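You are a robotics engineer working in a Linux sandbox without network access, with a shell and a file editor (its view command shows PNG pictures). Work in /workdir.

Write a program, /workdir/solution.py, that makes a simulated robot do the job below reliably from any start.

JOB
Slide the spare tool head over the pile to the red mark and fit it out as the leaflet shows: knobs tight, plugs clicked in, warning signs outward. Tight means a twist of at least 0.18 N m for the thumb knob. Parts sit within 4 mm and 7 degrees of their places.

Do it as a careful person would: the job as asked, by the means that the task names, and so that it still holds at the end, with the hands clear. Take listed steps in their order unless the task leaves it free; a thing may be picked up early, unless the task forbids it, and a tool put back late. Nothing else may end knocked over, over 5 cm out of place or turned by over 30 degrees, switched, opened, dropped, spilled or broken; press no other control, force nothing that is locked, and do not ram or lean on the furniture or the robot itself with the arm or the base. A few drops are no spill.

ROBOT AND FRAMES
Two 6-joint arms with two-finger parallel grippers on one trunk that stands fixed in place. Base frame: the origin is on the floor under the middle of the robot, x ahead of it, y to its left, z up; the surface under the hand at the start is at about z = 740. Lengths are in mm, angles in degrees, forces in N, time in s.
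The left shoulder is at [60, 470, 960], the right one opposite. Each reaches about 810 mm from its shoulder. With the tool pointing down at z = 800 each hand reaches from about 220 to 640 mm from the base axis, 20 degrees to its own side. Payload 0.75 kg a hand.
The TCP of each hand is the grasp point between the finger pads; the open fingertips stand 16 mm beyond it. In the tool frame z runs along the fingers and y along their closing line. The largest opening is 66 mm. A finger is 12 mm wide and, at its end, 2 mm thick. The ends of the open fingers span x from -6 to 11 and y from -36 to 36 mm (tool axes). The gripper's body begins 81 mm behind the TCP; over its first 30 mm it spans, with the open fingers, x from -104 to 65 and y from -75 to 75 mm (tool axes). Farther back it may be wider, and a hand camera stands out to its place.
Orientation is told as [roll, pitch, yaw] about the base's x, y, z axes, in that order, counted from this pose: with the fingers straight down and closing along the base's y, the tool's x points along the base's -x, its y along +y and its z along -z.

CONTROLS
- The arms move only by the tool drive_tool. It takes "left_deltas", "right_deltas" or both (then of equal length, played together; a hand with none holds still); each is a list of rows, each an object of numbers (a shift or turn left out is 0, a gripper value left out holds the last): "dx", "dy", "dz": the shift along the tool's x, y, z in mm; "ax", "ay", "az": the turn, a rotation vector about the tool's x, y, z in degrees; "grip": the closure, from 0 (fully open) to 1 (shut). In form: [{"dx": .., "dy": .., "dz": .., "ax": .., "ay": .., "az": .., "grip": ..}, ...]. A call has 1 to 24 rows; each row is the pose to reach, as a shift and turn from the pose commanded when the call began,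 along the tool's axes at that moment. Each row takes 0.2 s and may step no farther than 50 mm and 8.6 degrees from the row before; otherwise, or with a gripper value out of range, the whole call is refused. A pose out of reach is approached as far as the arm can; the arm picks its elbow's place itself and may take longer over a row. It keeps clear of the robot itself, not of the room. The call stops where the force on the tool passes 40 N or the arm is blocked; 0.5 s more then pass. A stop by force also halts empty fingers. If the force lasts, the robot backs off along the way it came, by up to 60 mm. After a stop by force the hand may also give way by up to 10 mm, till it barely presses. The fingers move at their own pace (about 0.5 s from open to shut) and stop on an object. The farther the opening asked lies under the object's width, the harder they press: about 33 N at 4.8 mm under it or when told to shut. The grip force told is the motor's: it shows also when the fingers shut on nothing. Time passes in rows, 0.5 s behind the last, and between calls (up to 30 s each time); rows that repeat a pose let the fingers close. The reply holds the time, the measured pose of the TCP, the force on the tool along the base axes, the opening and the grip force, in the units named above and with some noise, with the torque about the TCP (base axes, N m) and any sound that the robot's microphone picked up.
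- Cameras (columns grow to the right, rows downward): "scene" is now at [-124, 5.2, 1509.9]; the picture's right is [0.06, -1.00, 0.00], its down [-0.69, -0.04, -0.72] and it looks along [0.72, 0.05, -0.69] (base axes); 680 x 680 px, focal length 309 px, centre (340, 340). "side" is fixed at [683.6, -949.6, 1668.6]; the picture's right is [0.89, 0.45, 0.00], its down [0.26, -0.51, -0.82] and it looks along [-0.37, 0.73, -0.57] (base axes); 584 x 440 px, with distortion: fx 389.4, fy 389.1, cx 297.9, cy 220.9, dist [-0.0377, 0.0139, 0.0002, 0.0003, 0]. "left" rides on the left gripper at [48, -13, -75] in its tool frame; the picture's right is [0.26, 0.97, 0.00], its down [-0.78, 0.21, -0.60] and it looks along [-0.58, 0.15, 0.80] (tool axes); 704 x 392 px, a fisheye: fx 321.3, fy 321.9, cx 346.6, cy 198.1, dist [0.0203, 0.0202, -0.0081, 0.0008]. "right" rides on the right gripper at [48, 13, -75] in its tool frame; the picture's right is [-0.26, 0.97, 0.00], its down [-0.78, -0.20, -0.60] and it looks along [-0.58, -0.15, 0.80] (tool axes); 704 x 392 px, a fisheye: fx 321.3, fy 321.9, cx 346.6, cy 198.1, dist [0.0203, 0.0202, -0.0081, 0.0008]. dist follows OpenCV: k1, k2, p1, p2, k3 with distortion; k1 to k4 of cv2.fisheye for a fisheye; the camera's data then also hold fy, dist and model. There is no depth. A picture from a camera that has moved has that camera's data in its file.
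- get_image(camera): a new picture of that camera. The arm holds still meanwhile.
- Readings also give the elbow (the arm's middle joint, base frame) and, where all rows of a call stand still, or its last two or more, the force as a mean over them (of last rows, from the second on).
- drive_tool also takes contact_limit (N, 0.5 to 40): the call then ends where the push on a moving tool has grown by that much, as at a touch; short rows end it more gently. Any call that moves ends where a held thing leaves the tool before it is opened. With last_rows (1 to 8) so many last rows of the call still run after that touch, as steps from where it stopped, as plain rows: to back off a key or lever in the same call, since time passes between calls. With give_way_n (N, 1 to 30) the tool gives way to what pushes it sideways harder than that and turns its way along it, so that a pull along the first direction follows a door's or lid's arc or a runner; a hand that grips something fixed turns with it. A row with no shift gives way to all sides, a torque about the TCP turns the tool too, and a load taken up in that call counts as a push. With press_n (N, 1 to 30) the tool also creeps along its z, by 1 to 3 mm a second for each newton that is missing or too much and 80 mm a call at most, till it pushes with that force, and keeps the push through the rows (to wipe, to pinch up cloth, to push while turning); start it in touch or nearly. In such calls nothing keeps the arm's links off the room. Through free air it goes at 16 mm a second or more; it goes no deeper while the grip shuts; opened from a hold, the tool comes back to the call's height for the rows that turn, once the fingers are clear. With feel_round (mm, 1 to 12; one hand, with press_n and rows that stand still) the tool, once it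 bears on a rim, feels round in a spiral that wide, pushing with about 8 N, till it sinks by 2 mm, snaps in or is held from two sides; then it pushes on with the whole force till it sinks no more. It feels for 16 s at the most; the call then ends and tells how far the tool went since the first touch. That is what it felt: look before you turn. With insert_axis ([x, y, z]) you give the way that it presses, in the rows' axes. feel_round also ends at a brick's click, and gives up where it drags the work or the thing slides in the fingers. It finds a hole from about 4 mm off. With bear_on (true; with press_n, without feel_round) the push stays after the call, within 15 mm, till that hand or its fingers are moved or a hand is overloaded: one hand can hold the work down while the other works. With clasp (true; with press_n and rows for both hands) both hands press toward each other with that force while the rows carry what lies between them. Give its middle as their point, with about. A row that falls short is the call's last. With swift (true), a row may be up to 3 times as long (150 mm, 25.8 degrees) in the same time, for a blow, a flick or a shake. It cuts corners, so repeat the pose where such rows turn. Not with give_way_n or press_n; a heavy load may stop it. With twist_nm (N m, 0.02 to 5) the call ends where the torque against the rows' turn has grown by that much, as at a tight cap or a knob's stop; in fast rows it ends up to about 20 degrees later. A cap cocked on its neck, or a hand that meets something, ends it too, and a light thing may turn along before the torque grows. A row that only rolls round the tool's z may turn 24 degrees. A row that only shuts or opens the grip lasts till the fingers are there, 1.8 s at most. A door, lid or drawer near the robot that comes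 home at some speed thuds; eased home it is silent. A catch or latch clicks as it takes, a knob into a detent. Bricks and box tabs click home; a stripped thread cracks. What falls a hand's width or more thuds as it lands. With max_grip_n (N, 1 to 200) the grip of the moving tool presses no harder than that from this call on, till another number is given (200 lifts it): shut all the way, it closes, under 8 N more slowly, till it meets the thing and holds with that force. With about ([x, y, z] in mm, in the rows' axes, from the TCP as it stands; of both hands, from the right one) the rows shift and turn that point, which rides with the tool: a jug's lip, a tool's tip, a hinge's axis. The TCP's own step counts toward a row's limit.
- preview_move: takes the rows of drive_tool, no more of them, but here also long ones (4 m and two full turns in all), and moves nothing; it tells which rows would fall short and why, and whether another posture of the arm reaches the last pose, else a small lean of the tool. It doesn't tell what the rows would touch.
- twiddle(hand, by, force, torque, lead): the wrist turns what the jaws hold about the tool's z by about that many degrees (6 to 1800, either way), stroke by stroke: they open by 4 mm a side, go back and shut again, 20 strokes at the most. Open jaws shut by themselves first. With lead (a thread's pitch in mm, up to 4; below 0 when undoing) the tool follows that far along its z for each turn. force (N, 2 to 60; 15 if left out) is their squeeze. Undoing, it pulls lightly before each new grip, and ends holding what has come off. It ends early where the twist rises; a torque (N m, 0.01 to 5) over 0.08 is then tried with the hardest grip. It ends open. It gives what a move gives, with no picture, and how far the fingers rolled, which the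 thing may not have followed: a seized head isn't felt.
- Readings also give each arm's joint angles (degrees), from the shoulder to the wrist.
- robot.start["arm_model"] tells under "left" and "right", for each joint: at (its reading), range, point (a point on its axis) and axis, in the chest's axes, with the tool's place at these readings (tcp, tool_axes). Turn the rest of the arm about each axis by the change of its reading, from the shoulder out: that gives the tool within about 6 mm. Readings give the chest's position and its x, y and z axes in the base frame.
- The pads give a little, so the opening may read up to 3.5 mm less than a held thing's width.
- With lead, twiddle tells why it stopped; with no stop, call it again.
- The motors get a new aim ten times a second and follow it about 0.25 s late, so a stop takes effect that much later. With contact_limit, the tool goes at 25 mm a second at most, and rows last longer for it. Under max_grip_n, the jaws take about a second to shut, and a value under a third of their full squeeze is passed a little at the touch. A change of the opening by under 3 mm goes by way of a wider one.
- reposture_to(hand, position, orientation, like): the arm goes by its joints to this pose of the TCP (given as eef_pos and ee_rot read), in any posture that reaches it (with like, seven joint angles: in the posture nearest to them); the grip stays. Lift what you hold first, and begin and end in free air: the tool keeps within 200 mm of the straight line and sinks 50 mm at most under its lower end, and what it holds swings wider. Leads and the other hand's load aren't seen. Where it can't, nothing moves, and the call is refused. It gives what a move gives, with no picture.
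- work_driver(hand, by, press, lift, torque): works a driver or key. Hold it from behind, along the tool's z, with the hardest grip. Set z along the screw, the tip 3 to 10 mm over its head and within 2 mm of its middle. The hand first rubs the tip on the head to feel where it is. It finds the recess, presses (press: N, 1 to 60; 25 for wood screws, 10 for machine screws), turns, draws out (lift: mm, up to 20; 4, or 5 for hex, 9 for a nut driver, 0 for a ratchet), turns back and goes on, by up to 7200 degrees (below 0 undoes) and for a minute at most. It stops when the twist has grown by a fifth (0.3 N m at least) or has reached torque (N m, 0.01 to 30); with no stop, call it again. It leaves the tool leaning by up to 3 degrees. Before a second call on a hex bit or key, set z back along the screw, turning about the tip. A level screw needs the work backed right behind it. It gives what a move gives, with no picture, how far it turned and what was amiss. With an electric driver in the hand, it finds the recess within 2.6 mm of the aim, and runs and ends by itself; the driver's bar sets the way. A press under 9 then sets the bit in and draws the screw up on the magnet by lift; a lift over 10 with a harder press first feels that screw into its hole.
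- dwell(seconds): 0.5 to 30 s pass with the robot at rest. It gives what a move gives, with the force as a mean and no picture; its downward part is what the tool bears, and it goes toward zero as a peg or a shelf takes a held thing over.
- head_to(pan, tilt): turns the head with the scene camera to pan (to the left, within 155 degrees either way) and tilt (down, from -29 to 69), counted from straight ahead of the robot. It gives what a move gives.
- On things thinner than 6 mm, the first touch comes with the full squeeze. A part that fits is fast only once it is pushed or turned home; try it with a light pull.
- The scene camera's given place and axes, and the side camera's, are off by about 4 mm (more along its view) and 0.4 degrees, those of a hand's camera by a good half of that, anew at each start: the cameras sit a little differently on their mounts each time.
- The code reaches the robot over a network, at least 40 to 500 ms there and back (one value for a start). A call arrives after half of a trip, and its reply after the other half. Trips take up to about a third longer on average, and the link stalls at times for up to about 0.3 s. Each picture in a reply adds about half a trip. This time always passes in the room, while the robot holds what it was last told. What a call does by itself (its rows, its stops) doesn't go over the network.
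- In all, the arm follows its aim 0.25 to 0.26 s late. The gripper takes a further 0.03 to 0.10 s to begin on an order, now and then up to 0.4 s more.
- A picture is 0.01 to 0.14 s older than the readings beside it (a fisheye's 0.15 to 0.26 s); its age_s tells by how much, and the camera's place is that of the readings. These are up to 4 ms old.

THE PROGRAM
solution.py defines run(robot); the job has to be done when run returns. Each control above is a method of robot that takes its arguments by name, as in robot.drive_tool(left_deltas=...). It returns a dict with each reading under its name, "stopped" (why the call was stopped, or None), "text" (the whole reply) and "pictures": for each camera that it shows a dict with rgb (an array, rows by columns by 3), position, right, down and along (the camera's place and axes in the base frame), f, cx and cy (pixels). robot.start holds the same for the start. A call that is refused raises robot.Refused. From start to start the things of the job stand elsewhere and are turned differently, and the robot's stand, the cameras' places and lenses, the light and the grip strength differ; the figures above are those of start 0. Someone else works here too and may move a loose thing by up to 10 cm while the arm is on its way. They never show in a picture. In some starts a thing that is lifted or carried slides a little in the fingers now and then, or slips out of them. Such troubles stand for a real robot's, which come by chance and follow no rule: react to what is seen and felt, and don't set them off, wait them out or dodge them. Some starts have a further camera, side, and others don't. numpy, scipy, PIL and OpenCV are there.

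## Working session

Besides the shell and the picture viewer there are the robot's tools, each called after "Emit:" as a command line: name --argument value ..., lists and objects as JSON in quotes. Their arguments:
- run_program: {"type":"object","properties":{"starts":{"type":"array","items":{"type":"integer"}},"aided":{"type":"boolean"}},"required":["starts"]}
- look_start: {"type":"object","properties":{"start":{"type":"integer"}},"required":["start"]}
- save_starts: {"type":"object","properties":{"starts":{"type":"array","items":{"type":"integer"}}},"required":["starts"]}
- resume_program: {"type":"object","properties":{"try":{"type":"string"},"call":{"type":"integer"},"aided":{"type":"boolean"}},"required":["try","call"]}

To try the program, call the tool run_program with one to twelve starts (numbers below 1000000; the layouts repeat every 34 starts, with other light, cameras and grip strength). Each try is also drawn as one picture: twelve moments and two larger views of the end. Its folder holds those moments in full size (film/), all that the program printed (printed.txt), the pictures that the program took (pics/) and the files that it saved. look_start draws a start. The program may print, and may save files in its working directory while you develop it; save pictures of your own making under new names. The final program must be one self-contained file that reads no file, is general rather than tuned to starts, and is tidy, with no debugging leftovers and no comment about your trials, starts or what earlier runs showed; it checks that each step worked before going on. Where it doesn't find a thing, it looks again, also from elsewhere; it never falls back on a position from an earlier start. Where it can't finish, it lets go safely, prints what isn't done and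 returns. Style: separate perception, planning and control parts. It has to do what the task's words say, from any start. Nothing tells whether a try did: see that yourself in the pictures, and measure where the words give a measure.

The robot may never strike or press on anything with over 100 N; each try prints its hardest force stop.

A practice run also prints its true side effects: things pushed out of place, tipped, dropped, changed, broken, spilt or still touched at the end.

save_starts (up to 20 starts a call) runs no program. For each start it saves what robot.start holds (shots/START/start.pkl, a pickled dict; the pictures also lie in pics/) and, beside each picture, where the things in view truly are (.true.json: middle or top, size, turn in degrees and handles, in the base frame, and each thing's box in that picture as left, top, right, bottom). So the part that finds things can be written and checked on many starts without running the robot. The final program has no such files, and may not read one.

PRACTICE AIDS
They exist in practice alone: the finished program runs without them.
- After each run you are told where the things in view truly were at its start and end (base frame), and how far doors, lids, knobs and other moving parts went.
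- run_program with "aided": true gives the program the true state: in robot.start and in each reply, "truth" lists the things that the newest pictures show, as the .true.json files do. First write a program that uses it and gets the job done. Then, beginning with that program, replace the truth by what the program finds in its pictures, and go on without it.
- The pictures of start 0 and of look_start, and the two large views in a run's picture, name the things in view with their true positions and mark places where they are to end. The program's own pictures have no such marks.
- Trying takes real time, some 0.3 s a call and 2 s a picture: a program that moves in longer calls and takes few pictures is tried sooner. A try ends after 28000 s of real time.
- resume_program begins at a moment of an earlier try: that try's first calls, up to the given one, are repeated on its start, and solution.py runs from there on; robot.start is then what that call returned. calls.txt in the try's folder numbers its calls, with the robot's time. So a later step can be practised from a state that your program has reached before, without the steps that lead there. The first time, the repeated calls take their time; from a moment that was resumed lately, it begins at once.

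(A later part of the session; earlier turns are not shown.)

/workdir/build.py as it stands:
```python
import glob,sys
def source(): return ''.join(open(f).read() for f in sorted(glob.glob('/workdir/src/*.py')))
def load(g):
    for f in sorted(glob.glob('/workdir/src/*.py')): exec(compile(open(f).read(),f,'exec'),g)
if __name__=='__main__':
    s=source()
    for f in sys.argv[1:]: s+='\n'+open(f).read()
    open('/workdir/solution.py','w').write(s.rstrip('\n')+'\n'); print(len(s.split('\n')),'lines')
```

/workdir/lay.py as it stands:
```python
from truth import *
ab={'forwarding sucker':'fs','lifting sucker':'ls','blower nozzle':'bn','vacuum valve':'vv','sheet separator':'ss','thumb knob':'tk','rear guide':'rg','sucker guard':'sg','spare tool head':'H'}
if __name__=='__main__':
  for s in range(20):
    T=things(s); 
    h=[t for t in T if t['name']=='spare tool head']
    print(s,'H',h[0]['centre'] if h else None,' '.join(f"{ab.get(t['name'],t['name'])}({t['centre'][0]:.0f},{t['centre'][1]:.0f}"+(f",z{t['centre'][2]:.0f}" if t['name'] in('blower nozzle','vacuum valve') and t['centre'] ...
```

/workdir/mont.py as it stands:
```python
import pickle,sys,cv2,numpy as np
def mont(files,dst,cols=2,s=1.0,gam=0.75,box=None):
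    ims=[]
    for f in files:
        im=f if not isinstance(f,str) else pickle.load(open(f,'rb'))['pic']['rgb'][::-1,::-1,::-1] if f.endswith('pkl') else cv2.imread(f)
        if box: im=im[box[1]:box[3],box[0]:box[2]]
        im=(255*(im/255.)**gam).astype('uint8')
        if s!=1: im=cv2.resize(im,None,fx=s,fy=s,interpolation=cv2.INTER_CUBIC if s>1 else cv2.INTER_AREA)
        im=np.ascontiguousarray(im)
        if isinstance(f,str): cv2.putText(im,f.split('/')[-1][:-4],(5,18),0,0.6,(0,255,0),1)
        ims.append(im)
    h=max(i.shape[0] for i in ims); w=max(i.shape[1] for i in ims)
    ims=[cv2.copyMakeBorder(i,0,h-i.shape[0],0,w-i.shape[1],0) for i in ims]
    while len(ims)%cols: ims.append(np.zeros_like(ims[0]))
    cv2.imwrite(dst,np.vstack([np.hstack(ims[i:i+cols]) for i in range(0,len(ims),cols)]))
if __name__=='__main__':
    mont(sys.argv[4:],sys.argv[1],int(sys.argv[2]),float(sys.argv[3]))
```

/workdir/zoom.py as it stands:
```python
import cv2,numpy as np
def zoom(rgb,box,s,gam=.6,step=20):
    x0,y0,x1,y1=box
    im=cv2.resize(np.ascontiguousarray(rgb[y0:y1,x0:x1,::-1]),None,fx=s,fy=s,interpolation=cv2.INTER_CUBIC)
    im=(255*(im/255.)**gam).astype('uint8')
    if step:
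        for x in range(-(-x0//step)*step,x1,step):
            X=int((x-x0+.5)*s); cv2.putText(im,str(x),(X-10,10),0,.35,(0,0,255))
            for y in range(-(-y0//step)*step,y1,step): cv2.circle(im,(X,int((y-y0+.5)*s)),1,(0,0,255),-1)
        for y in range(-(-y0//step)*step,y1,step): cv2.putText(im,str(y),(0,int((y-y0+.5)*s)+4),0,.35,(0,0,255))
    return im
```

```bash
cd /workdir && cat src/50_planning.py src/24_parts.py
```

```text
# =============================================================================
# Planning: where the hand can hold a part, and how it gets there
# =============================================================================

WAY_OUT = 45.0              # how far the open hand backs away from a part
LIFT = 35.0                 # how far a part is first raised
CRUISE = 245.0              # the tool's height on long ways


def clearance(points, things, enough, floor=0.0):
    """Least distance from the points to the table and the things, up to enough."""
    least = min(enough, points[:, 2].min() - floor)
    low, high = points.min(0), points.max(0)
    for body, where in things:
        reach, middle = max(least, 0.0), where[:3, :3] @ body.middle + where[:3, 3]
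        if norm(middle - middle.clip(low, high)) > body.radius + reach:
            continue
        local = (points - where[:3, 3]) @ where[:3, :3]
        near = (np.abs(local - body.middle) < body.half + reach).all(1)
        if near.any():
            least = min(least, body.distance(local[near]).min())
    return least


class Stance:
    """The hand at a part: its pose, its opening, and the way it comes and goes."""

    def __init__(self, tool, opening, way_out, cost):
        self.tool, self.opening, self.way_out, self.cost = tool, opening, way_out, cost

    @property
    def outside(self):
        return shifted(self.tool, self.way_out)


class Planner:
    """Plans for one arm."""

    def __init__(self, side, calibration, bench):
        self.side, self.calibration, self.bench = side, calibration, bench
        self.linkage = calibration.linkage

    def strain(self, tools):
        return self.linkage.strain(self.calibration.flange(tools))

    def room(self, tool, opening, things, load=None):
        """Clearance of the fingers with their load, and that of the palm and the forearm."""
        fingers = finger_skins(opening) if load is None else np.vstack([finger_skins(opening), load])
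        frames = self.linkage.frames(self.linkage.joints(self.calibration.flange(tool)))
        forearm = apply(self.calibration.stand, np.linspace(frames[3][:3, 3], frames[5][:3, 3], 12))
        things = things + [self.bench.leaflet, (TRUNK, self.bench.base)]
        return (clearance(apply(tool, fingers), things, 12.0),
                min(clearance(apply(tool, PALM_SKINS[self.side]), things, 20.0),
                    clearance(forearm, things[:-1], 50.0) - 30))

    def _crowding(self, tools, opening, things):
        """The cost of coming near things at any of these poses."""
        fingers, palm = np.min([self.room(tool, opening, things) for tool in tools], axis=0)
        if fingers < 0.5 or palm < 2:
            return np.inf
        return max(0, 6 - fingers) / 2 + max(0, 14 - palm) / 4

    def stance(self, tool, width, lift, things, strain):
        """The best opening and way out for a hold at this pose."""
        best = Stance(tool, width, 0 * UP, np.inf)
        held = self._crowding([tool, shifted(tool, lift)], width, things)
        for spare, price in ((16, 0.0), (10, 0.4), (6, 1.2)):
            if held + price + strain >= best.cost:
                break
            for k, way in enumerate((unit(UP - tool[:3, 2]), UP, -tool[:3, 2])):
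                tools = np.array([shifted(tool, way * WAY_OUT * share) for share in (0, 0.5, 1)])
                cost = strain + price + 0.05 * k + 0.3 * self.strain(tools[-1])
                if cost + held < best.cost:
                    cost += max(held, self._crowding(tools, width + spare, things))
                    if cost < best.cost:
                        best = Stance(tool, width + spare, way * WAY_OUT, cost)
        return best

    def _raised(self, tool, height):
        flange = self.calibration.flange(shifted(tool, UP * max(0.0, height - tool[2, 3])))
        return self.calibration.unflange(self.linkage.pulled_in(flange, 8.0))

    def gaze(self, target, aside, lean, distance):
        """A pose, well over the work, in which the camera sees a point beside the fingertips."""
        axes = leaning(heading(target - self.calibration.shoulder) + aside, lean)
        eye, along = self.calibration.seen_mount[:3, 3], self.calibration.seen_mount[:3, 2]
        sight = unit(0.6 * along - 0.4 * unit(eye))
        return self._raised(pose(target - axes @ (eye + sight * distance), axes), 200)

    def can_hover(self, tool):
        return self.strain(tool) < np.inf and min(self.room(tool, OPENING, self.bench.things())) >= 12

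    def route(self, start, goal, opening, things, load=None):
        """Poses to pass through, joint by joint, on a clear way to the goal."""
        def least_room(tools):
            joints = self.calibration.joints(np.array(tools))
            legs = [np.linspace(a, b, 2 + int(np.abs(b - a).max() / 1.5)) for a, b in zip(joints, joints[1:])]
            return min(min(self.room(self.calibration.tool(q), opening, things, load))
                       for q in np.vstack(legs))

        enough = min(min(self.room(tool, opening, things, load)) for tool in (start, goal)) - 1.0
        ways = []
        for height in (CRUISE, CRUISE + 60):
            up, over = self._raised(start, height), self._raised(goal, height)
            ways += [[up, over]]
            if height == CRUISE and norm(goal[:3, 3] - start[:3, 3]) < 150:
                ways[:0] = [[], [over], [up]]
        rooms = []
        for way in ways:
            rooms.append(least_room([start, *way, goal]))
            if rooms[-1] >= enough:
                break
        return ways[int(np.argmax(rooms))] + [goal]


class Station:
    """A part at one pose, and one arm's best stance there for each of its grasps."""

    def __init__(self, planner, part, where, lift, things):
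        kind = self.kind = part.kind
        self.planner, self.lift, self.things = planner, lift * UP, things
        self.costs = kind.costs + 2 * part.mishaps[planner.side]
        self.tools = where @ kind.symmetries[None] @ kind.grasps[:, None]
        flat = self.tools.reshape(-1, 4, 4)
        strains = (planner.strain(flat) + planner.strain(pose(self.lift) @ flat)) / 2
        self.strains = np.where(flat[:, 2, 2] < -0.1, strains, np.inf).reshape(self.tools.shape[:2])
        self.floor = self.strains.min(1)        # per grasp, what a stance costs at the least
        self._stances = {}

    def stance(self, grasp):
        if grasp not in self._stances:
            best = Stance(None, 0.0, None, np.inf)
            for i in np.argsort(self.strains[grasp]):
                if self.strains[grasp, i] >= best.cost:
                    break
                stance = self.planner.stance(self.tools[grasp, i], self.kind.widths[grasp], self.lift,
                                             self.things, self.strains[grasp, i])
                best = min(best, stance, key=lambda s: s.cost)
            self._stances[grasp], self.floor[grasp] = best, best.cost
        return self._stances[grasp]


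class Transfer:
    """The cheapest way for one of the arms to bring a part from one pose to another.

    takes and puts hold a station for each arm. The cost is inf where there is no way.
    """

    def __init__(self, takes, puts):
        self.cost = np.inf
        options = [(take.costs[g] + take.floor[g] + put.floor[g], g, take, put)
                   for take, put in zip(takes, puts) for g in range(len(take.floor))]
        for floor, g, take, put in sorted(options, key=lambda option: option[0]):
            if floor >= self.cost:
                break
            cost = take.costs[g] + put.stance(g).cost
            if cost + take.floor[g] < self.cost and cost + take.stance(g).cost < self.cost:
                self.side, self.grasp = take.planner.side, g
                self.take, self.put = take.stance(g), put.stance(g)
                self.place = self.put.tool @ inverse(take.kind.grasps[g])
                self.cost = cost + self.take.cost

    @staticmethod
    def floor(takes, puts):
        return min((take.costs + take.floor + put.floor).min() for take, put in zip(takes, puts))


def stations(planners, part, where, lift):
    things = planners[0].bench.things(part)
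    return [Station(planner, part, where, lift, things) for planner in planners]


def free_spots(bench, part):
    """Clear places on the table, before the robot, where the part can be stood."""
    things = bench.things(part)
    yaws = (0,) if part.kind.round else (0, -40, 40, -90, 90)
    for x, y, yaw in itertools.product(range(-195, -110, 25), range(-320, 321, 40), yaws):
        spot = pose((x, apply(bench.base, (400, y, 0))[1], 0), rot_z(yaw))
        if clearance(apply(spot, part.kind.skin), things, 30.0, floor=-np.inf) >= 30:
            yield spot


def plan_delivery(planners, part, seat):
    """The transfers that bring a part to a seat, if need be by way of the table, and their cost."""
    kind, bench = part.kind, planners[0].bench
    start = stations(planners, part, part.pose, LIFT)
    end = stations(planners, part, shifted(bench.seat(kind, seat), kind.short * UP),
                   kind.entry + 8 - kind.short)
    best = [Transfer(start, end)]
    cost = best[0].cost
    if cost > kind.relay + 3:
        spots = [stations(planners, part, spot, LIFT) for spot in free_spots(bench, part)]
        for spot in sorted(spots, key=lambda s: Transfer.floor(start, s) + Transfer.floor(s, end))[:60]:
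            if kind.relay + Transfer.floor(start, spot) + Transfer.floor(spot, end) < cost - 0.5:
                hops = [Transfer(start, spot), Transfer(spot, end)]
                if kind.relay + hops[0].cost + hops[1].cost < cost:
                    best, cost = hops, kind.relay + hops[0].cost + hops[1].cost
    return best, cost


def plan_rest(planner, part, grasp):
    """A spot on the table where the arm can stand the part that it holds, and its stance; or None."""
    spots = sorted(free_spots(planner.bench, part), key=lambda spot: norm(spot[:3, 3] - part.pose[:3, 3]))
    for spot in spots:
        stance = stations([planner], part, spot, LIFT)[0].stance(grasp)
        if stance.cost < 2.5:
            return spot, stance
    return None


def plan_step(planners, kind):
    """Share the loose parts of a kind among its free seats: (part, seat, transfers) of the first."""
    bench = planners[0].bench
    parts, seats = bench.loose(kind), bench.free_seats(kind)
    plans = {(part, seat): plan_delivery(planners, part, seat) for part in parts for seat in seats}

    def cost(pairing):
        return min(plans[pairing][1], 1000.0)

    shares = [list(zip(some, order)) for some in itertools.permutations(parts)
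              for order in itertools.permutations(seats)]
    first = min(min(shares, key=lambda share: sum(map(cost, share))), key=cost, default=None)
    return (*first, plans[first][0]) if first and cost(first) < 1000 else None


def plan_slide(planners, distance):
    """The arm, and its stance, that can move the head's handle by a distance along y."""
    bench = planners[0].bench
    handle, things = Part(GRIP, bench.head), [thing for thing in bench.things() if thing[0] is not HEAD]
    ends = [[Station(planner, handle, shifted(bench.head, HANDLE + (0, y, 3)), 5, things) for planner in planners]
            for y in (0, distance)]
    return Transfer(*ends)


class Stroke:
    """The longest clockwise sweep that an arm can make about a knob, with its hand at some lean."""

    STEP, OPENING = 8.0, 42.0

    def __init__(self, planner, knob, lean):
        self.side, self.lean = planner.side, lean
        things, grip = planner.bench.things(knob), apply(knob.pose, KNOB_GRIP)
        ahead = heading(grip - planner.calibration.shoulder)

        def tool(azimuth):
            axes = leaning(ahead + azimuth, lean)
            return pose(grip - axes[:, 2] * PINCH[2], axes)

        def free(azimuth):
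            fingers, palm = planner.room(tool(azimuth), self.OPENING, things)
            stretch = planner.linkage.stretch(planner.calibration.flange(tool(azimuth)))
            return planner.strain(tool(azimuth)) < np.inf and stretch < 596 and fingers > 3 and palm > 8

        left, right = (list(itertools.takewhile(free, np.arange(0, end, np.sign(end) * self.STEP)))
                       for end in (155, -155))
        self.tools = np.array([tool(azimuth) for azimuth in left[:0:-1] + right])
        self.sweep = self.STEP * (len(self.tools) - 1)
        self.cost = 360 / self.sweep + lean / 12 if self.sweep > 0 else np.inf


def plan_stroke(planners, knob):
    return min((Stroke(planner, knob, lean) for planner in planners for lean in (0, 12, 18, 24, 32, 40, 48)),
               key=lambda stroke: stroke.cost)


def holding(kind, place, hold, tool):
    """The tool's pose, next to the given one, that puts a held part at a place."""
    if not kind.round:
        return min((place @ symmetry @ inverse(hold) for symmetry in kind.symmetries),
                   key=lambda option: norm(twist_between(tool, option)[3:]))
    axes = aligning((tool @ hold)[:3, 2], place[:3, 2]) @ tool[:3, :3]
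    return pose(place[:3, 3] - axes @ hold[:3, 3], axes)


def centred(hold, kind, grasp):
    """The part's pose in the tool's frame once the shutting fingers have centred it."""
    across = min((symmetry @ kind.grasps[grasp] for symmetry in kind.symmetries),
                 key=lambda tool: norm(turn_vector(hold @ tool)))
    pinch = apply(hold @ across, PINCH)
    twist = np.r_[0, -pinch[1], 0, turn_vector(aligning((hold @ across)[:3, 1], vec(0, 1, 0)))]
    return nudged(hold, twist, pinch)


class Lookouts:
    """The poses from which one arm can overlook the table, and how well each shows each point."""

    def __init__(self, planner, view, points):
        self.planner, self.tools, self.eyes, shown = planner, [], [], []
        bench, mount, view = planner.bench, planner.calibration.seen_mount, copy.copy(view)
        depth = depth_image(view, view.fingers())
        for x, y, z in itertools.product(range(270, 790, 85), range(-560, 561, 112), (250, 330)):
            eye = apply(bench.base, (x, y, TABLE_TOP + z))
            ahead = heading(eye - planner.calibration.shoulder)
            axes = [leaning(ahead + aside, lean) for aside in range(-90, 91, 30) for lean in (-25, -5, 15, 35)]
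            tools = np.array([pose(eye - rotation @ mount[:3, 3], rotation) for rotation in axes])
            tools = tools[planner.strain(tools) < 2.5]
            if len(tools):
                near = ((520 - np.linalg.norm(points - eye, axis=1)) / 200).clip(0, 1)
                near *= ~hidden(eye, points, bench.fixture(), 2.0)
            for tool in tools:
                view.pose = tool @ mount
                pixels = view.project(points)
                shown.append(near * view.shows(pixels, 25) * (sample(depth, pixels)[:, 0] > 1000))
                self.tools.append(tool)
                self.eyes.append(eye)
        self.shown, self.worth = np.array(shown, np.float32), np.ones(len(shown))

    def best(self, wishes):
        """The number and the merit of the pose that shows most of what is wished for."""
        merits = self.shown @ wishes * self.worth
        for number in np.argsort(-merits):
            if self.planner.can_hover(self.tools[number]):
                return number, merits[number]
            self.worth[number] = 0
        return 0, 0.0

    def forget(self):
        self.worth[:] = 1

    def used(self, number):
        """Later views had better be from elsewhere."""
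        self.worth *= np.clip(np.linalg.norm(self.eyes - self.eyes[number], axis=1) / 200, 0.3, 1)


class Kind:
    """A sort of part. Its frame has the origin at its foot and z along its upright axis."""

    def __init__(self, name, body, seats, entry, grasps, folds, tint=None, bulk=(0, 0, 0), sides=((1, 0, 0),),
                 short=0.0, relay=3.0, tip=0.0, lead_in=0.0, slant=0.0, clicks=False, slots=()):
        self.name, self.body, self.skin = name, body, body.skin(5.0)
        self.tint, self.bulk = tint, vec(*bulk)         # its colour, and the point where most of that is
        self.rests = [np.eye(4)] + [self._lying(vec(*side)) for side in sides]
        self.seats = [pose(seat) for seat in seats]     # its places on the head
        self.entry = entry          # height over its place at which it is just clear
        self.tip = tip * UP         # the point that meets the hole or the stud
        self.lead_in = vec(-lead_in, 0, 0)      # where it comes down, before its place
        self.slant = nudged(np.eye(4), vec(0, 0, 0, 0, slant, 0), self.tip)     # as it is held on its way in
        self.short = short          # height over its place at which it may be let go
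        self.clicks = clicks
        self.slots = [pose(slot) for slot in slots]     # where the rack holds it
        self.relay = relay          # the cost of standing it on the table on its way
        self.grasps = np.array([tool for tool, _, _ in grasps])
        self.widths, self.costs = (np.array([grasp[i] for grasp in grasps]) for i in (1, 2))
        self.symmetries = np.array([pose(rotation=rot_z(360 * i / folds)) for i in range(folds)])
        self.round = folds > 2
        self.height = body.corners[:, 2].max()
        self.middle = body.middle

    def _lying(self, side):
        """Its pose on a table when it has fallen toward one side."""
        planes = ConvexHull(self.skin).equations
        facing = planes[planes[:, :3] @ side > 0.1]
        reach = -(facing[:, :3] @ self.skin.mean(0) + facing[:, 3]) / (facing[:, :3] @ side)
        *normal, offset = facing[reach.argmin()]
        return pose(-offset * UP, aligning(vec(*normal), -UP))


def pinches(point, width, azimuth=0, leans=range(-60, 81, 10), best=20, cost=0.0, rolls=(0,)):
    """Grasps about a point of a part, as (tool pose, width, cost)."""
    grasps = []
    for lean, roll in itertools.product(leans, rolls):
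        axes = leaning(azimuth, lean) @ turn([roll, 0, 0])
        price = cost + abs(lean - best) / 40 + max(0, lean - 45) / 15 + (lean < 0) + abs(roll) / 4
        grasps.append((pose(point - axes @ PINCH, axes), width, price))
    return grasps


# Colours against the table's, as log ratios (lightness, red, yellow): the mean and the spread.
BLACK, DARK = vec((-1.1, 0, -0.13), (0.3, 0.12, 0.2)), vec((-0.7, -0.07, -0.27), (0.3, 0.12, 0.15))
BRASS, YELLOW = vec((-0.55, 0.17, 0.52), (0.25, 0.09, 0.2)), vec((-0.1, 0.04, 0.9), (0.3, 0.1, 0.35))
BLUE, PALE = vec((-0.45, -0.32, -0.72), (0.35, 0.17, 0.27)), vec((-0.2, -0.05, -0.22), (0.3, 0.08, 0.1))


def pair(x, y, z):
    return [(x, -y, z), (x, y, z)]


def make_sucker(name, cup, shank, flange, grip, colours, tint, place):
    shell, band, rubber = colours
    body = Body(2.0).lathe([
        (cup, 0, rubber), (cup, 0.9, rubber), (4, 5.7, "brass"), (4, 12.5, shell),
        (shank - 4.25, 12.5, shell), (shank, 17.6, shell), (shank, 46.8, shell), (flange, 46.8, shell),
        (flange, 49.9, shell), (flange - 0.75, 50.6, shell), (grip, 50.6, shell), (grip, 63.9, band),
        (grip, 69, shell), (grip, 71.6, shell), (grip - 1, 72.9, shell), (4.1, 73.4, "brass")])
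    return Kind(name, body, pair(*place, PLATE_TOP - 46.8), 46.8, pinches(vec(0, 0, 63), 2 * grip), 36,
                tint, (0, 0, 44))


def make_plug(name, stem, radius, spot, colour, tint, places):
    top = stem + 22.4
    body = Body(1.5).lathe([
        (2.6, 0, "bronze"), (3.9, 2.3, "bronze"), (3.9, stem, colour), (radius, stem, colour),
        (radius, top - 1.75, colour), (radius - 1.1, top, colour), (spot, top + 0.35, "dark")])
    return Kind(name, body, [vec(*place) - stem * UP for place in places], stem,
                pinches(vec(0, 0, stem + 14), 2 * radius), 36, tint, (0, 0, stem + 10), relay=8, clicks=True)


KNOB_GRIP, KNOB_PITCH, THREAD = vec(0, 0, 22), 1.25, 6.8     # THREAD: its way from first bite to seat


def make_knob():
    body = Body(1.5).lathe([(10, 0, "dark"), (10, 4.2, "dark"), (7.5, 4.2, "dark"), (7.5, 15.2, "dark"),
                            (15, 15.2, "dark"), (15, 25.7, "dark"), (13, 28.3, "lid")])
    return Kind("thumb knob", body, pair(-58.1, 86, PLATE_TOP + 3.2), STUD_TOP - PLATE_TOP - 3.2,
                pinches(KNOB_GRIP, 30, best=10), 36, DARK, (0, 0, 19), short=THREAD)


def make_separator():
    body = Body(2.5)
    for xs, zs in (((-16.2, 10.9), (65.1, 68.6)), ((-16.2, -13.1), (7.1, 65.1)), ((-44.7, -13.1), (5, 7.1))):
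        body.box(xs, (-11.85, 11.85), zs, edges=False)
    body.strip([(10.9, 65.1), (10.9, 68.6), (-16.2, 68.6), (-16.2, 7.1), (-44.7, 7.1), (-44.7, 5),
                (-13.1, 5), (-13.1, 65.1)], 11.85).circle(0, 0, 68.6, 3.9)
    body.box((-44.3, -9.6), (-13, 13), (0, 5)).lathe([(9.4, 8.6, "dark"), (9.4, 15.8, "dark")], -34, 0)
    body.lines([(-16.3, y, z) for y, z in ((3.1, 22.2), (3.1, 54.8), (-3.1, 54.8), (-3.1, 22.2))], True)
    grasps = pinches(vec(-14, 0, 71), 24, best=25) + pinches(vec(-12, 0, 72), 24, 180, best=0, cost=1)
    return Kind("sheet separator", body, pair(-58.1, 86, PLATE_TOP - 65.3), STUD_TOP - PLATE_TOP,
                grasps, 1, YELLOW, (-10, 0, 60), [(1, 0, 0), (-1, 0, 0), (0, 1, 0), (0, -1, 0)],
                short=7, tip=65.3, lead_in=14, slant=2.5)


def make_guide():
    body = Body(2.5).box((-8.6, 8.6), (-12.6, 12.6), (52.1, 73.1))
    body.box((-3.75, 3.75), (-9.6, 9.6), (0, 52.1))
    grasps = (pinches(vec(0, 0, 66), 25.5, rolls=(0, -5, 5))
              + pinches(vec(0, 0, 66), 17.5, 90, rolls=(0, -5, 5)))
    return Kind("rear guide", body, pair(-16, 123, PLATE_TOP - 52.1), 52.1, grasps, 2,
                DARK, (0, 0, 61), [(1, 0, 0), (0, 1, 0)], short=4, relay=8, slots=[(5, -310, 0), (5, -400, 0)])


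def make_guard():
    body = Body(3.0).box((-1.9, 1.9), (-44.9, 44.9), (0, 47))
    for side in (1, -1):
        body.lines([(-2, side * y, z) for y, z in
                    ((6.1, 15.4), (32.1, 15.4), (32.1, 42.9), (6.1, 42.9))], True)
    grasps = [grasp for azimuth in (90, -90) for y in (0, -20, 20) for grasp in
              pinches(vec(0, y, 43), 4, azimuth, cost=abs(y) / 20, rolls=(0, -5, 5))]
    return Kind("sucker guard", body, [(-36, 0, PLATE_TOP)], 13.9, grasps, 1, DARK, (0, 0, 30),
                slots=[(75, -355, 0)])


SEPARATOR, KNOB, GUIDE, GUARD = make_separator(), make_knob(), make_guide(), make_guard()
FORWARDER = make_sucker("forwarding sucker", 12, 12.5, 17, 11.7, ("pale", "green", "green"), PALE, (-8, 74))
LIFTER = make_sucker("lifting sucker", 9, 9.45, 14, 8.65, ("dark", "dark", "dark"), BLACK, (-10, 24))
VALVE = make_plug("vacuum valve", 19.4, 12.1, 7.4, "blue", BLUE, [(46, -30, CARRIAGE_TOP)])
NOZZLE = make_plug("blower nozzle", 23.7, 8.05, 4.9, "brass", BRASS, pair(-58, 22, PLATE_TOP))
GRIP = Kind("red handle", Body(3).lathe([(12, -15, "red"), (12, 12, "red")]), [], 0, pinches(0 * UP, 24), 36)

# The leaflet's steps after the slide, in its order.
STEPS = [[SEPARATOR], [KNOB], [LIFTER, FORWARDER], [VALVE, NOZZLE], [GUARD, GUIDE]]
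KINDS = sum(STEPS, [])
```

```bash
cd /workdir && cat src/60_arm.py; cat e1.py; cat lg.py; grep -n "seated\|sits\|Trying" runs/029_start3/log.txt | cut -c1-250 | head -20;  grep -n "seated\|sits\|Trying" runs/029_start10/log.txt | cut -c1-250 | head
```

```text
# =============================================================================
# Control: one arm
# =============================================================================

class Trouble(Exception):
    """Something did not go as planned; the step may be tried again."""


class Arm:
    """Moves one arm in the fixture's frame, allowing for the sag and play of its joints.

    A joint rests while its aim lies within its play of a certain lead over it, and is
    dragged along beyond that. Within the play it creeps slowly toward the middle.
    """

    SAG = vec(0, 2.65, 0.8, 0, 1.5, 0)                  # degrees per metre of lever
    PLAY, PLAY_BY_LEVER = vec(0.15, 0.1, 0.52, 0.12, 0.28, 0.2), vec(0, 1.8, 0, 0, 0, 0)
    CREEP = vec(0.07, 0.02, 0.11, 0.04, 0.11, 0.07)     # share of the way to the middle, per second
    STIFFNESS = vec(100, 280, 500, 20, 55, 20)          # N m per radian

    def __init__(self, robot, side):
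        self.robot, self.side = robot, side
        self.outward = 1 if side == "left" else -1
        self.linkage = Linkage(vec(*robot.start["chest position"]) + robot.start["arm_model"][side]["point"][1])
        self._note(robot.start)
        camera = View(robot.start["pictures"][side]).read_pose
        mount = pose((47.6, -12.8 * self.outward, -75), self.read_tool[:3, :3].T @ camera[:3, :3])
        self.camera_offset = camera[:3, 3] - apply(self.read_tool, mount[:3, 3])
        self.calibration = Calibration(self.linkage, mount)
        self.command = self.read_tool       # the pose that the robot was last told, in its base frame
        self.bias = np.zeros(6)             # what the last moves added to the joints' leads
        self.drift = np.eye(4)              # what the last picture added to the calibration
        self.closure = 0.0
        self.clicked = False                # whether a click was heard since this was last reset

    # -- readings ----------------------------------------------------------------

    def _note(self, reading):
        self.reading = reading
        self.joints, self.read_at = self.linkage.joints(self.read_tool), time.process_time()

    def read(self, name):
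        return self.reading[f"{self.side}_{name}"]

    @property
    def read_tool(self):
        axes = Rotation.from_euler("xyz", self.read("ee_rot"), degrees=True).as_matrix() @ DOWNWARD
        return pose(self.read("eef_pos"), axes)

    @property
    def tool(self):
        return self.drift @ self.calibration.tool(self.joints)

    @property
    def width(self):
        return self.read("width")

    @property
    def twist(self):
        """The torque that the hand gives about its own axis, in N m."""
        return -float(self.read("moment") @ self.read_tool[:3, 2])

    def picture(self):
        """A view from the hand's camera, posed by the calibration."""
        view = View(self.robot.get_image(camera=self.side)["pictures"][self.side], self.width)
        flange = shifted(view.read_pose, -self.camera_offset) @ inverse(self.calibration.read_mount)
        self.joints, self.read_at = self.linkage.joints(flange), time.process_time()
        view.pose = self.drift @ self.calibration.camera(self.joints)
        view.mount = self.calibration.seen_mount
        return view

    # -- the joints' sag and play ------------------------------------------------

    def _slack(self, joints, force=0 * UP):
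        """How far each joint's aim leads it at rest under a force, and its play about that."""
        levers = self.linkage.jacobian(joints)[:3] * np.degrees(0.001)
        give = np.degrees(force @ levers / self.STIFFNESS)
        return self.SAG * levers[2] + give, self.PLAY - self.PLAY_BY_LEVER * levers[2]

    def _aim(self, joints, sense=0.0, force=0 * UP):
        """The command under which the joints, moving in this sense, come to rest here."""
        lead, play = self._slack(joints, force)
        return self.linkage.tool(joints + lead + play * sense)

    def _learn_bias(self, before, commands):
        """A joint that the last row dragged along shows where the edge of its play is."""
        lead, play = self._slack(self.joints)
        middles = self.linkage.joints(np.array(commands)) - lead - self.bias
        for middle in middles:
            before = before.clip(middle - play, middle + play)
        miss, strain = before - self.joints, middles[-1] - self.joints
        if np.abs(miss).max() < 1.0:
            gain = 0.2 * miss * (np.abs(middles[-1] - before) > 0.99 * play)
            self.bias = (self.bias + gain.clip(strain - play, strain + play)).clip(-0.5, 0.5)

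    def _joints_for(self, tools):
        return self.calibration.joints(inverse(self.drift) @ np.array(tools))

    # -- commands ----------------------------------------------------------------

    def drive(self, aims, **options):
        """Run through the commands, a row or more for each. False if the robot stopped short."""
        poses, last, before = [], self.command, self.joints
        longest = 3 if options.get("swift") else 1
        for aim in aims:
            step = twist_between(last, aim)
            count = 1 + int(max(norm(step[:3]) / 49, norm(step[3:]) / 8.5) / longest)
            poses += [blend(last, aim, (i + 1) / count) for i in range(count)]
            last = aim
        while poses:
            count = 8 if longest > 1 and norm(twist_between(self.command, poses[:8][-1])[3:]) > 100 else 24
            steps = [inverse(self.command) @ p for p in poses[:count]]
            rows = [dict(zip(("dx", "dy", "dz", "ax", "ay", "az", "grip"),
                             map(float, np.r_[step[:3, 3], turn_vector(step), self.closure])))
                    for step in steps]
            self._note(self.robot.drive_tool(**{f"{self.side}_deltas": rows}, **options))
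            self.clicked |= any(line.startswith("heard") and ("snap" in line or "click" in line)
                                for line in self.reading["text"].splitlines())
            if self.reading["stopped"] or "out of reach" in self.reading["text"]:
                self.command = self.read_tool
                return False
            self.command, poses = poses[:count][-1], poses[count:]
        self._learn_bias(before, aims)
        return True

    def anchor(self, tool):
        """Go to a pose by the joints; from then on the command is known."""
        self.command = self._aim(self._joints_for(tool))
        angles = Rotation.from_matrix(self.command[:3, :3] @ DOWNWARD).as_euler("xyz", degrees=True)
        self._note(self.robot.reposture_to(hand=self.side, position=self.command[:3, 3].tolist(),
                                           orientation=angles.tolist(), like=self.read("joint angles")))

    def travel(self, tools, force=0 * UP, swift=False):
        """Pass through the poses, joint by joint, bearing down with a force."""
        aims, last = [], self.joints
        for joints in self._joints_for(tools):
            change = joints - last
            sweep = self.linkage.jacobian(last + change / 2) @ change
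            count = 1 + int(max(norm(sweep[:3]) / 45, norm(sweep[3:]) / (22 if swift else 8.3)))
            sense = (change / 0.1).clip(-1, 1)
            aims += [self._aim(last + change * (i + 1) / count, sense, force) for i in range(count)]
            last = joints
        return self.drive(aims + aims[-1:], swift=swift)

    def line(self, goal, pace=12.0):
        """Go to a pose in a straight line."""
        start = self.tool
        count = 1 + int(norm(goal[:3, 3] - start[:3, 3]) / pace)
        return self.travel([blend(start, goal, (i + 1) / count) for i in range(count)])

    def glide(self, shift, point=PINCH, pace=8.0):
        """Shift a point of the tool in a straight line, and leave the commanded turn as it is.

        This is the arm's steadiest motion. The rows are found by trying them on the
        model of the joints.
        """
        command, joints, start = self.command, self.joints, apply(self.tool, point)
        lead, play = self._slack(joints)
        strain = self.linkage.joints(command) - lead - self.bias - joints
        joints = joints + strain.clip(-play, play) * self.CREEP * min(4.0, time.process_time() - self.read_at + 0.4)
        swing, heeded = self.linkage.jacobian(joints)[:3, 0], np.eye(3)
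        if abs(shift @ unit(swing)) < 0.35:     # the waist is left in the middle of its play
            command, heeded = shifted(command, -strain[0] * swing), heeded - np.outer(unit(swing), unit(swing))
        aims, count = [], 1 + int(norm(shift) / pace)
        for i in range(count):
            for _ in range(60):
                middle = self.linkage.joints(command) - lead - self.bias
                rest = (joints + (middle - joints) * self.CREEP / count).clip(middle - play, middle + play)
                reached = apply(self.drift @ self.calibration.tool(rest), point)
                miss = heeded @ (start + shift * (i + 1) / count - reached)
                if norm(miss) < 0.08 or self.linkage.stretch(command) > self.linkage.FULL_STRETCH:
                    break
                command = shifted(command, 0.45 * miss @ self.calibration.stand[:3, :3])
            aims.append(command)
            joints = rest
        return self.drive(aims)

    def settle(self, goal, point, slack, tries=3):
        """Glide till a point of the tool is within slack (along x, y and z) of the goal."""
        for _ in range(tries):
            miss = goal - apply(self.tool, point)
            if norm(miss / slack) <= 1:
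                return
            if not self.glide(miss, point):
                raise Trouble(f"the {self.side} hand met something")

    def press(self, force, rows=3):
        """Bear on what the tool touches with about this force; 0 takes all strain off the joints."""
        sense = np.sign(force @ self.linkage.jacobian(self.joints)[:3])
        aim = self._aim(self.joints, sense, force)
        return self.drive([blend(self.command, aim, min(1.0, (i + 1) / 2)) for i in range(rows)])

    def set_opening(self, width, squeeze=None):
        """Open or shut the fingers where the hand stands."""
        closure, self.closure = self.closure, float(np.clip(1 - width / OPENING, 0, 1))
        if closure == self.closure:
            return
        options = {"max_grip_n": squeeze} if squeeze else {}
        self.drive([self.command] * 2, **options)
# experiment harness (dev only)
import os,pickle,sys,time,traceback
sys.path.insert(0,'/workdir')
from lay import ab
np.set_printoptions(suppress=True,precision=2,linewidth=170)
N=[0]; _log=open('log.txt','w')
def log(*a): print(*a,file=_log,flush=True)
def f2(x): return '['+' '.join(f'{v:.1f}' for v in np.ravel(x))+']'
def snd(r): return [l[:200] for l in r['text'].split('\n') if l and not l.startswith(('left_','right_','time_s','chest','head pan','stops so far','left joints','right joints'))]
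def save(v,tag,**extra):
    os.makedirs('cap',exist_ok=True); N[0]+=1
    pickle.dump(dict(rgb=v.rgb,focal=v.focal,centre=v.centre,warp=v.warp,pose=v.pose,mount=v.mount,width=v.width,head=JOB[0].bench.head[1,3],**extra),open(f'cap/{N[0]:03d}_{tag}.pkl','wb')); return N[0]
def wrap_(owner,name,after=None,before=None):
    f=getattr(owner,name) if not isinstance(owner,dict) else owner[name]
    def g(*a,**k):
        if before: before(*a,**k)
        r=f(*a,**k)
        if after: after(r,*a,**k)
        return r
    if isinstance(owner,dict): owner[name]=g
    else: setattr(owner,name,g)
G=globals(); JOB=[None]; T0=time.time(); _print=print
def print(*a,**k):
    if 'file' not in k: log('>>>',*a)
    _print(*a,**k)
def now(): return max(h.reading['time_s'] for h in JOB[0].hands.values())
def _held(r,v,kind,hold,screens):
    h,f=r; p=pose(apply(inverse(hold),PINCH)); n=save(v,'held',kind=kind.name,where=v.tool@h)
    log(f'   [{n}] held',f2(twist_between(hold@p,h@p)),round(f.support,2),f.count,'cam',v.fit and round(v.fit.support,2),'w',v.width)
wrap_(G,'fit_held',_held)
def _stand(r,v,part,screens,*x,**k):
    w,f=r; n=save(v,'pre',kind=part.kind.name,where=w); log(f'   [{n}] pre',f2(twist_between(part.pose,w)),round(f.support,2),f.count,'cam',v.fit and (round(v.fit.support,2),v.fit.count))
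wrap_(G,'fit_standing',_stand)
def _drive(r,a,*x,**k):
    s=snd(a.reading)
    if s: log('   !',a.side,a.reading['time_s'],s)
wrap_(Arm,'drive',_drive)
wrap_(Hand,'shift_tip',lambda r,a,place,off,*x,**k: log('   tip to',f2(off),f2(a.tip_miss(place)),a.read('wrist_force')))
wrap_(Hand,'settle_tip',lambda r,a,place,off,*x,**k: log('   settle',f2(off),f2(a.tip_miss(place)-off)))
def _seated(r,v,part,screens):
    w,f=r; n=save(v,'seated',kind=part.kind.name,where=w); log(f'   [{n}] seated',ab[part.kind.name],f2(twist_between(part.pose,w)),'z',round(w[2,3],1),round(f.support,2),f.count,'cam',v.fit and round(v.fit.support,2))
wrap_(G,'fit_seated',_seated)
wrap_(Bench,'move_head',lambda r,b,d:log('   HEAD moved',round(d,1),'to',round(b.head[1,3],1)))
wrap_(Arm,'press',lambda r,a,F,*x:norm(F) and log('   press',F[2],a.read('wrist_force'),f2(a.tool[:3,3])))
wrap_(Arm,'travel',lambda r,a,T,force=0*UP,**k:norm(force) and log('    twist',round(a.twist,2),a.read('wrist_force'),a.width,a.read('finger_force')))
wrap_(Job,'__init__',lambda r,j,robot:JOB.__setitem__(0,j))
wrap_(Job,'locate',lambda r,j:log('located',j.busy.side,now(),f2(j.bench.base[:3,3])))
wrap_(Job,'calibrate',lambda V,j,h:log('cal',h.side,[v.fit and round(v.fit.support,2) for v in V],f2(h.calibration.errors[:6])))
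wrap_(Survey,'add',lambda r,s,v:save(v,'sv',fit=v.fit and v.fit.support))
wrap_(Job,'search',lambda r,j,s,w:log('== searched',len(s.views),N[0],now(),' '.join(ab[p.kind.name]+f2(p.pose[:3,3].round()).replace('.0','')+'L'*int(p.pose[2,2]<.9) for p in j.bench.parts if p.seat is None),'missing',[ab[k.name] for k in KINDS if j.bench.missing(k)]))
def _st(s): return f"{angle_between(s.tool[:3,2],-UP):.0f}/{heading(-s.tool[:2,0]):.0f}"
wrap_(Job,'move',before=lambda j,part,seat,ts:log('==',ab[part.kind.name],seat,ts[0].side,len(ts),'g',ts[0].grasp,_st(ts[0].take),_st(ts[0].put),'cost',round(ts[0].cost,1),'t',now()))
wrap_(Hand,'tighten',before=lambda a,k,st:log('== tighten',st.side,st.lean,st.sweep,'t',now()))
wrap_(Hand,'slide',before=lambda a,st:log('== slide',a.side,_st(st),'t',now()))
_run=run
def run(robot):
    try: _run(robot)
    except Exception: log(traceback.format_exc())
    log('real time',round(time.time()-T0),'robot',now())
"summary of runs: python lg.py RUN"
import sys,glob,re
for d in sorted(glob.glob(f'runs/{sys.argv[1]}*')):
    out=[]; cur=None
    for l in open(d+'/log.txt'):
        if l.startswith('== searched'): out.append('S('+l.split()[2]+l[l.index('missing')+7:].strip().replace('[]','')+')')
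        elif l.startswith('== slide'): out.append('slide')
        elif l.startswith('== tighten'): w=l.split(); cur=[f'T{w[2][0]}{w[3]}',0,'']; out.append(cur)
        elif l.startswith('=='): w=l.split(); cur=[w[1]+w[2]+w[3][0]+'+'*(int(w[4])-1),0,'']; out.append(cur)
        elif l.startswith('>>>'): out.append('<'+l[4:].strip().replace('Trying again: ','')+'>')
        elif 'tip to' in l and cur and cur[0][0]!='T':
            m=re.findall(r'-?\d+\.\d',l); 
            if prev.startswith('   settle'): cur[1]+=1
        elif 'twist' in l and cur: cur[2]=':'+l.split()[1]
        elif l.startswith('   !') and 'snap' not in l: out.append('!'+l[l.index('['):][:70].strip())
        elif l.startswith('real') or 'Error' in l: out.append(l.strip())
        prev=l
    print(d[5:],' '.join(o if isinstance(o,str) else o[0]+(f'x{o[1]}' if o[1]>1 else '')+o[2] for o in out))
19:   [34] seated ss [2.2 -0.1 1.5 -0.0 -2.9 0.3] z 36.2 0.76 242 cam 0.72
20:   [35] seated ss [3.4 -0.2 0.8 -0.1 -3.5 0.3] z 35.5 0.78 300 cam 0.73
21:   [36] seated ss [2.9 0.5 0.6 0.2 -3.0 0.4] z 35.3 0.66 290 cam 0.7
22:   [37] seated ss [3.8 0.4 0.5 0.1 -3.3 0.2] z 35.2 0.75 293 cam 0.71
23:   [38] seated ss [2.6 -0.5 0.7 -0.1 -2.8 0.3] z 35.4 0.69 295 cam 0.74
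24:>>> Trying again: the sheet separator sits badly.
43:   [49] seated ss [1.8 -0.5 0.9 -0.3 -2.1 -0.2] z 35.6 0.75 279 cam 0.7
18:   [33] seated ss [1.4 0.3 0.6 0.2 -1.6 -2.5] z 35.3 0.71 271 cam 0.74
30:   [41] seated ss [2.6 0.2 0.6 0.4 -2.7 -6.4] z 35.3 0.82 131 cam 0.79
31:   [42] seated ss [2.1 0.2 -0.0 0.1 -1.9 -6.3] z 34.7 0.71 305 cam 0.73
32:   [43] seated ss [1.0 -0.8 0.3 -0.1 -1.5 -6.7] z 35.0 0.68 287 cam 0.73
33:   [44] seated ss [1.8 -0.2 0.6 0.1 -2.1 -6.3] z 35.3 0.74 295 cam 0.71
34:   [45] seated ss [1.5 0.2 0.5 0.2 -1.9 -6.7] z 35.2 0.63 296 cam 0.75
35:>>> Trying again: the sheet separator sits badly.
```

```bash
cd /workdir && sed -n 1,36p runs/029_start10/log.txt | cut -c1-200; cat src/22_fixture.py; cat dev.py
```

```text
located left 6.6 [-501.2 -11.1 -741.3]
cal left [0.72, 0.7, 0.71, 0.69, 0.73, 0.71] [0.0 0.2 -0.3 0.5 -1.5 2.0]
cal right [0.73, 0.76, 0.72, 0.68, 0.7, 0.73] [0.1 0.1 -0.1 -5.4 -0.3 -0.1]
== searched 26 26 121.9 rg[5 -310 0] rg[5 -400 0] sg[76 -356 0] bn[-200 248 0] bn[-99 162 0] vv[-160 -42 0] fs[44 202 0] fs[-36 474 0] ls[-158 128 0] ls[-168 320 0] tk[-94 -318 0] tk[150 -394 0] ss[-1
== slide left 40/-40 t 136.6
   HEAD moved -40.3 to -40.3
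== ss 0 right 1 g 7 10/128 10/-0 cost 3.1 t 157.2
   [27] pre [0.0 -0.7 0.0 -0.5 -0.4 0.2] 0.79 264 cam (0.72, 127)
   [28] pre [0.2 -0.2 0.3 -0.5 -0.5 -0.0] 0.74 305 cam (0.76, 62)
   [29] held [-0.5 0.1 -0.6 -0.3 1.0 0.4] 0.7 271 cam None w 23.4
   [30] held [0.7 -0.0 -0.4 -0.2 -0.8 -0.3] 0.75 269 cam 0.8 w 23.4
   settle [0.0 0.0 18.0] [0.6 -0.3 1.3]
   [31] held [-0.1 0.1 0.1 0.1 -0.0 0.1] 0.76 271 cam 0.76 w 23.4
   settle [0.0 0.0 18.0] [1.0 1.1 1.0]
   tip to [0.0 0.0 9.0] [-0.4 0.6 9.1] [4.4, 3.2, 3.6]
   [32] held [-0.0 -0.0 0.0 -0.0 0.0 -0.0] 0.75 265 cam 0.79 w 23.4
   tip to [-0.4 0.8 7.0] [-0.8 1.0 5.9] [1.8, 1.6, 4.7]
   [33] seated ss [1.4 0.3 0.6 0.2 -1.6 -2.5] z 35.3 0.71 271 cam 0.74
== ss 1 left 1 g 10 40/-87 40/-0 cost 4.5 t 203.1
   [34] pre [-0.1 -0.5 0.5 -0.7 -0.0 0.7] 0.77 129 cam (0.7, 213)
   [35] pre [-0.2 0.3 0.4 -0.4 -0.1 -0.0] 0.72 179 cam (0.67, 118)
   [36] held [-1.0 0.1 1.8 -1.2 0.9 -1.3] 0.72 165 cam 0.75 w 23.4
   [37] held [0.9 -0.2 -2.0 1.1 -0.7 1.0] 0.78 165 cam 0.76 w 23.4
   [38] held [-0.1 0.1 0.1 0.1 0.2 -0.1] 0.77 165 cam 0.78 w 23.4
   settle [0.0 0.0 18.0] [0.6 -1.1 1.7]
   [39] held [-0.1 -0.0 0.2 -0.3 -0.0 -0.2] 0.78 164 cam 0.79 w 23.4
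   settle [0.0 0.0 18.0] [-0.3 -0.0 -0.2]
   tip to [0.0 0.0 9.0] [-0.7 0.6 7.8] [2.1, -2.9, 4.1]
   [40] held [0.0 0.0 -0.1 0.1 0.0 0.1] 0.78 156 cam 0.75 w 23.4
   [41] seated ss [2.6 0.2 0.6 0.4 -2.7 -6.4] z 35.3 0.82 131 cam 0.79
   [42] seated ss [2.1 0.2 -0.0 0.1 -1.9 -6.3] z 34.7 0.71 305 cam 0.73
   [43] seated ss [1.0 -0.8 0.3 -0.1 -1.5 -6.7] z 35.0 0.68 287 cam 0.73
   [44] seated ss [1.8 -0.2 0.6 0.1 -2.1 -6.3] z 35.3 0.74 295 cam 0.71
   [45] seated ss [1.5 0.2 0.5 0.2 -1.9 -6.7] z 35.2 0.63 296 cam 0.75
>>> Trying again: the sheet separator sits badly.
>>> Not done: 1 x sheet separator not fitted; 2 x thumb knob not fitted; 2 x lifting sucker not fitted; 2 x forwarding sucker not fitted; 1 x vacuum valve not fitted; 2 x blower nozzle not fitted; 1 x


# The fixture, about the table point under the head. The frame and the racks are
# given about the head's first place, with x ahead and y to the left.
TRAVEL = 40.0                   # of the head, toward -y, from its first place to the mark
PLATE_TOP, CARRIAGE_TOP, STUD_TOP = 100.0, 111.9, 115.0
HANDLE = vec(46, 30, 138)


def make_head():
    head = Body(4.0)
    head.box((-70, 15.9), (-140, 140), (86, PLATE_TOP))
    head.box((16, 78.8), (-54.9, 54.9), (86, CARRIAGE_TOP), edges=False)
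    head.rectangle((16, 78.8), (-54.9, 54.9), CARRIAGE_TOP).circle(46, -30, CARRIAGE_TOP, 4.3)
    head.lines([(70.3, 4, 114.6), (84.8, 0, 114.6), (70.3, -4, 114.6)], True)
    head.lathe([(7, CARRIAGE_TOP, "steel"), (7, 122.2, "steel"), (10.1, 122.2, "red"), (11.9, 126.3, "red"),
                (11.9, 147.6, "red"), (8.9, 152.2, "red")], *HANDLE[:2])
    for side in (1, -1):
        for x, y, radius in ((-8, 74, 13.4), (-10, 24, 10.4), (-58, 22, 4.3)):
            head.circle(x, side * y, PLATE_TOP, radius)
        head.rectangle((-20.9, -11.1), (side * 112.1, side * 133.9), PLATE_TOP)
        head.lathe([(2.4, PLATE_TOP, "steel"), (2.4, STUD_TOP, "steel")], -58.1, side * 86)
        clip = [(-36 + x, side * y) for x, y in ((-7.4, 38.2), (-2.8, 38.2), (-2.8, 46.3), (2.8, 46.3),
                                                 (2.8, 38.2), (7.4, 38.2), (7.4, 50.9), (-7.4, 50.9))]
        for a, b in ((0, 2), (3, 5), (7, 3), (2, 6)):
            head.box(*zip(clip[a], clip[b]), (PLATE_TOP, 113.9), edges=False)
        for z in (PLATE_TOP, 113.9):
            head.lines([(*corner, z) for corner in clip], True)
        for corner in clip:
            head.lines([(*corner, PLATE_TOP), (*corner, 113.9)])
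    return head


def make_frame():
    frame, middle = Body(9.0), -TRAVEL / 2

    def across(half):
        return middle - half, middle + half

    frame.box((-89.5, 95.5), across(204), (0, 9.8))
    frame.box((-64.9, 50.6), across(170), (9.8, 45.6))
    frame.box((78.3, 100.3), across(198.1), (108, 112.6))
    for side in (1, -1):
        frame.box((18.8, 99.3), (middle + side * 182.7, middle + side * 197.3), (9.8, 107.2))
    for x in (31, 62):
        frame.box((x - 5, x + 5), across(182), (91, 101), edges=False)
    frame.step = 4.0
    return frame.lines([(99.5, 9 - TRAVEL, 112.8), (83.3, -TRAVEL, 112.8), (99.5, -9 - TRAVEL, 112.8)])


def make_racks():
    racks = Body(9.0)
    racks.box((-20, 100), (-440.2, -270.2), (0, 15.5))
    racks.box((-130.2, 89.4), (230.2, 400.4), (0, 27.7))
    return racks


HEAD, FRAME, RACKS = make_head(), make_frame(), make_racks()

# The leaflet leans back on a prop. Till it has been seen, the hands keep out of all its room.
LEAFLET = Body(9.0).hull(vec(*[(x, y, z) for y in (-210, 210) for x, z in ((0, 0), (132, 265), (136, 0))]))
LEAFLET.lines([(0, -210, 0), (0, 210, 0), (132, 210, 265), (132, -210, 265)], True)
LEAFLET_ROOM = Body(10.0).hull(vec(*[(x, y, z) for y in (-370, 190)
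                                     for x, z in ((110, 0), (240, 270), (430, 270), (430, 0))]))

TABLE_XS, TABLE_YS = (-240, 300), (-570, 555)       # the part of the table that is searched

# In the base frame: the robot's trunk, and the table's height.
TRUNK = Body(10.0).box((-200, 125), (-650, 650), (840, 925), edges=False)
TRUNK.box((-200, 200), (-160, 160), (0, 880), edges=False)
TABLE_TOP = 740.0
import build,pickle,os,sys,time,glob,json
build.load(globals())
from zoom import zoom
from mont import mont
np.set_printoptions(suppress=True,precision=2,linewidth=170)
R0=np.diag([-1.,1,-1])
def cap(f):
    d=pickle.load(open(f,'rb')); v=View(d['pic']); v.state=d['state']; v.side=d['side']; v.truth=d.get('truth'); v.width=v.state[v.side+'_width']
    v.rtool=pose(v.state[v.side+'_eef_pos'],Rotation.from_euler('xyz',v.state[v.side+'_ee_rot'],degrees=True).as_matrix()@R0)
    v.mount=inverse(v.rtool)@v.read_pose; v.name=os.path.basename(f)[:-4]
    return v
def overlay(v,sets,box=(0,0,704,392),s=2,gam=.7,flip=True,step=0):
    box=[int(b) for b in box]; box=[max(box[0],0),max(box[1],0),min(box[2],704),min(box[3],392)]
    im=zoom(v.rgb,box,s,gam,step)
    for P,c in zip(sets,[(0,255,0),(255,0,255),(0,0,255),(255,255,0),(0,255,255)]*9):
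        for u in (v.project(P) if P.shape[-1]==3 else P): cv2.circle(im,tuple(((u-box[:2]+.5)*s*16-8).astype(int)),int(12 if s<3 else 16 if s<5 else 28),c,-1,cv2.LINE_AA,4)
    return np.ascontiguousarray(im[::-1,::-1]) if flip else im
def around(v,P,m=15):
    u=v.project(P); return (*(u.min(0)-m),*(u.max(0)+m))
def sheet(ims,dst='v/a.png',cols=2): mont(ims,dst,cols,1,1)
def load(f):
    d=pickle.load(open(f,'rb')); P=d['pose']
    v=View(dict(rgb=d['rgb'],f=d['focal'][0],fy=d['focal'][1],cx=d['centre'][0],cy=d['centre'][1],dist=d['warp'],right=P[:3,0],down=P[:3,1],along=P[:3,2],position=P[:3,3]),d['width']); v.mount=d['mount']; v.d=d; v.name=os.path.basename(f)[:-4]; return v
def caps(run,pat=''): return [load(f) for f in sorted(glob.glob(f'runs/{run}*/cap/*{pat}*.pkl'))]
BYNAME={k.name:k for k in KINDS}
def show(run,nums,s=1,cols=2,box=None,head=-40,dst='v/a.png',fix=True):
    ims=[]
    for v in caps(run):
        if int(v.name[:3]) not in nums: continue
        sets=[np.zeros((0,3))]*2
        th=[(BYNAME[v.d['kind']].body,v.d['where'])] if 'kind' in v.d else []
        if fix: sets=[visible_edges(v,[(HEAD,pose((0,head,0)))],v.fingers()+th)[0],visible_edges(v,[(FRAME,np.eye(4)),(RACKS,np.eye(4))],v.fingers()+th+[(HEAD,pose((0,head,0)))])[0]]
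        if th: sets.append(visible_edges(v,th,v.fingers())[0])
        im=overlay(v,sets,box or (0,0,704,392),s=s); cv2.putText(im,v.name,(5,18),0,.6,(0,255,255),2); ims.append(im)
    sheet(ims,dst,cols)
```

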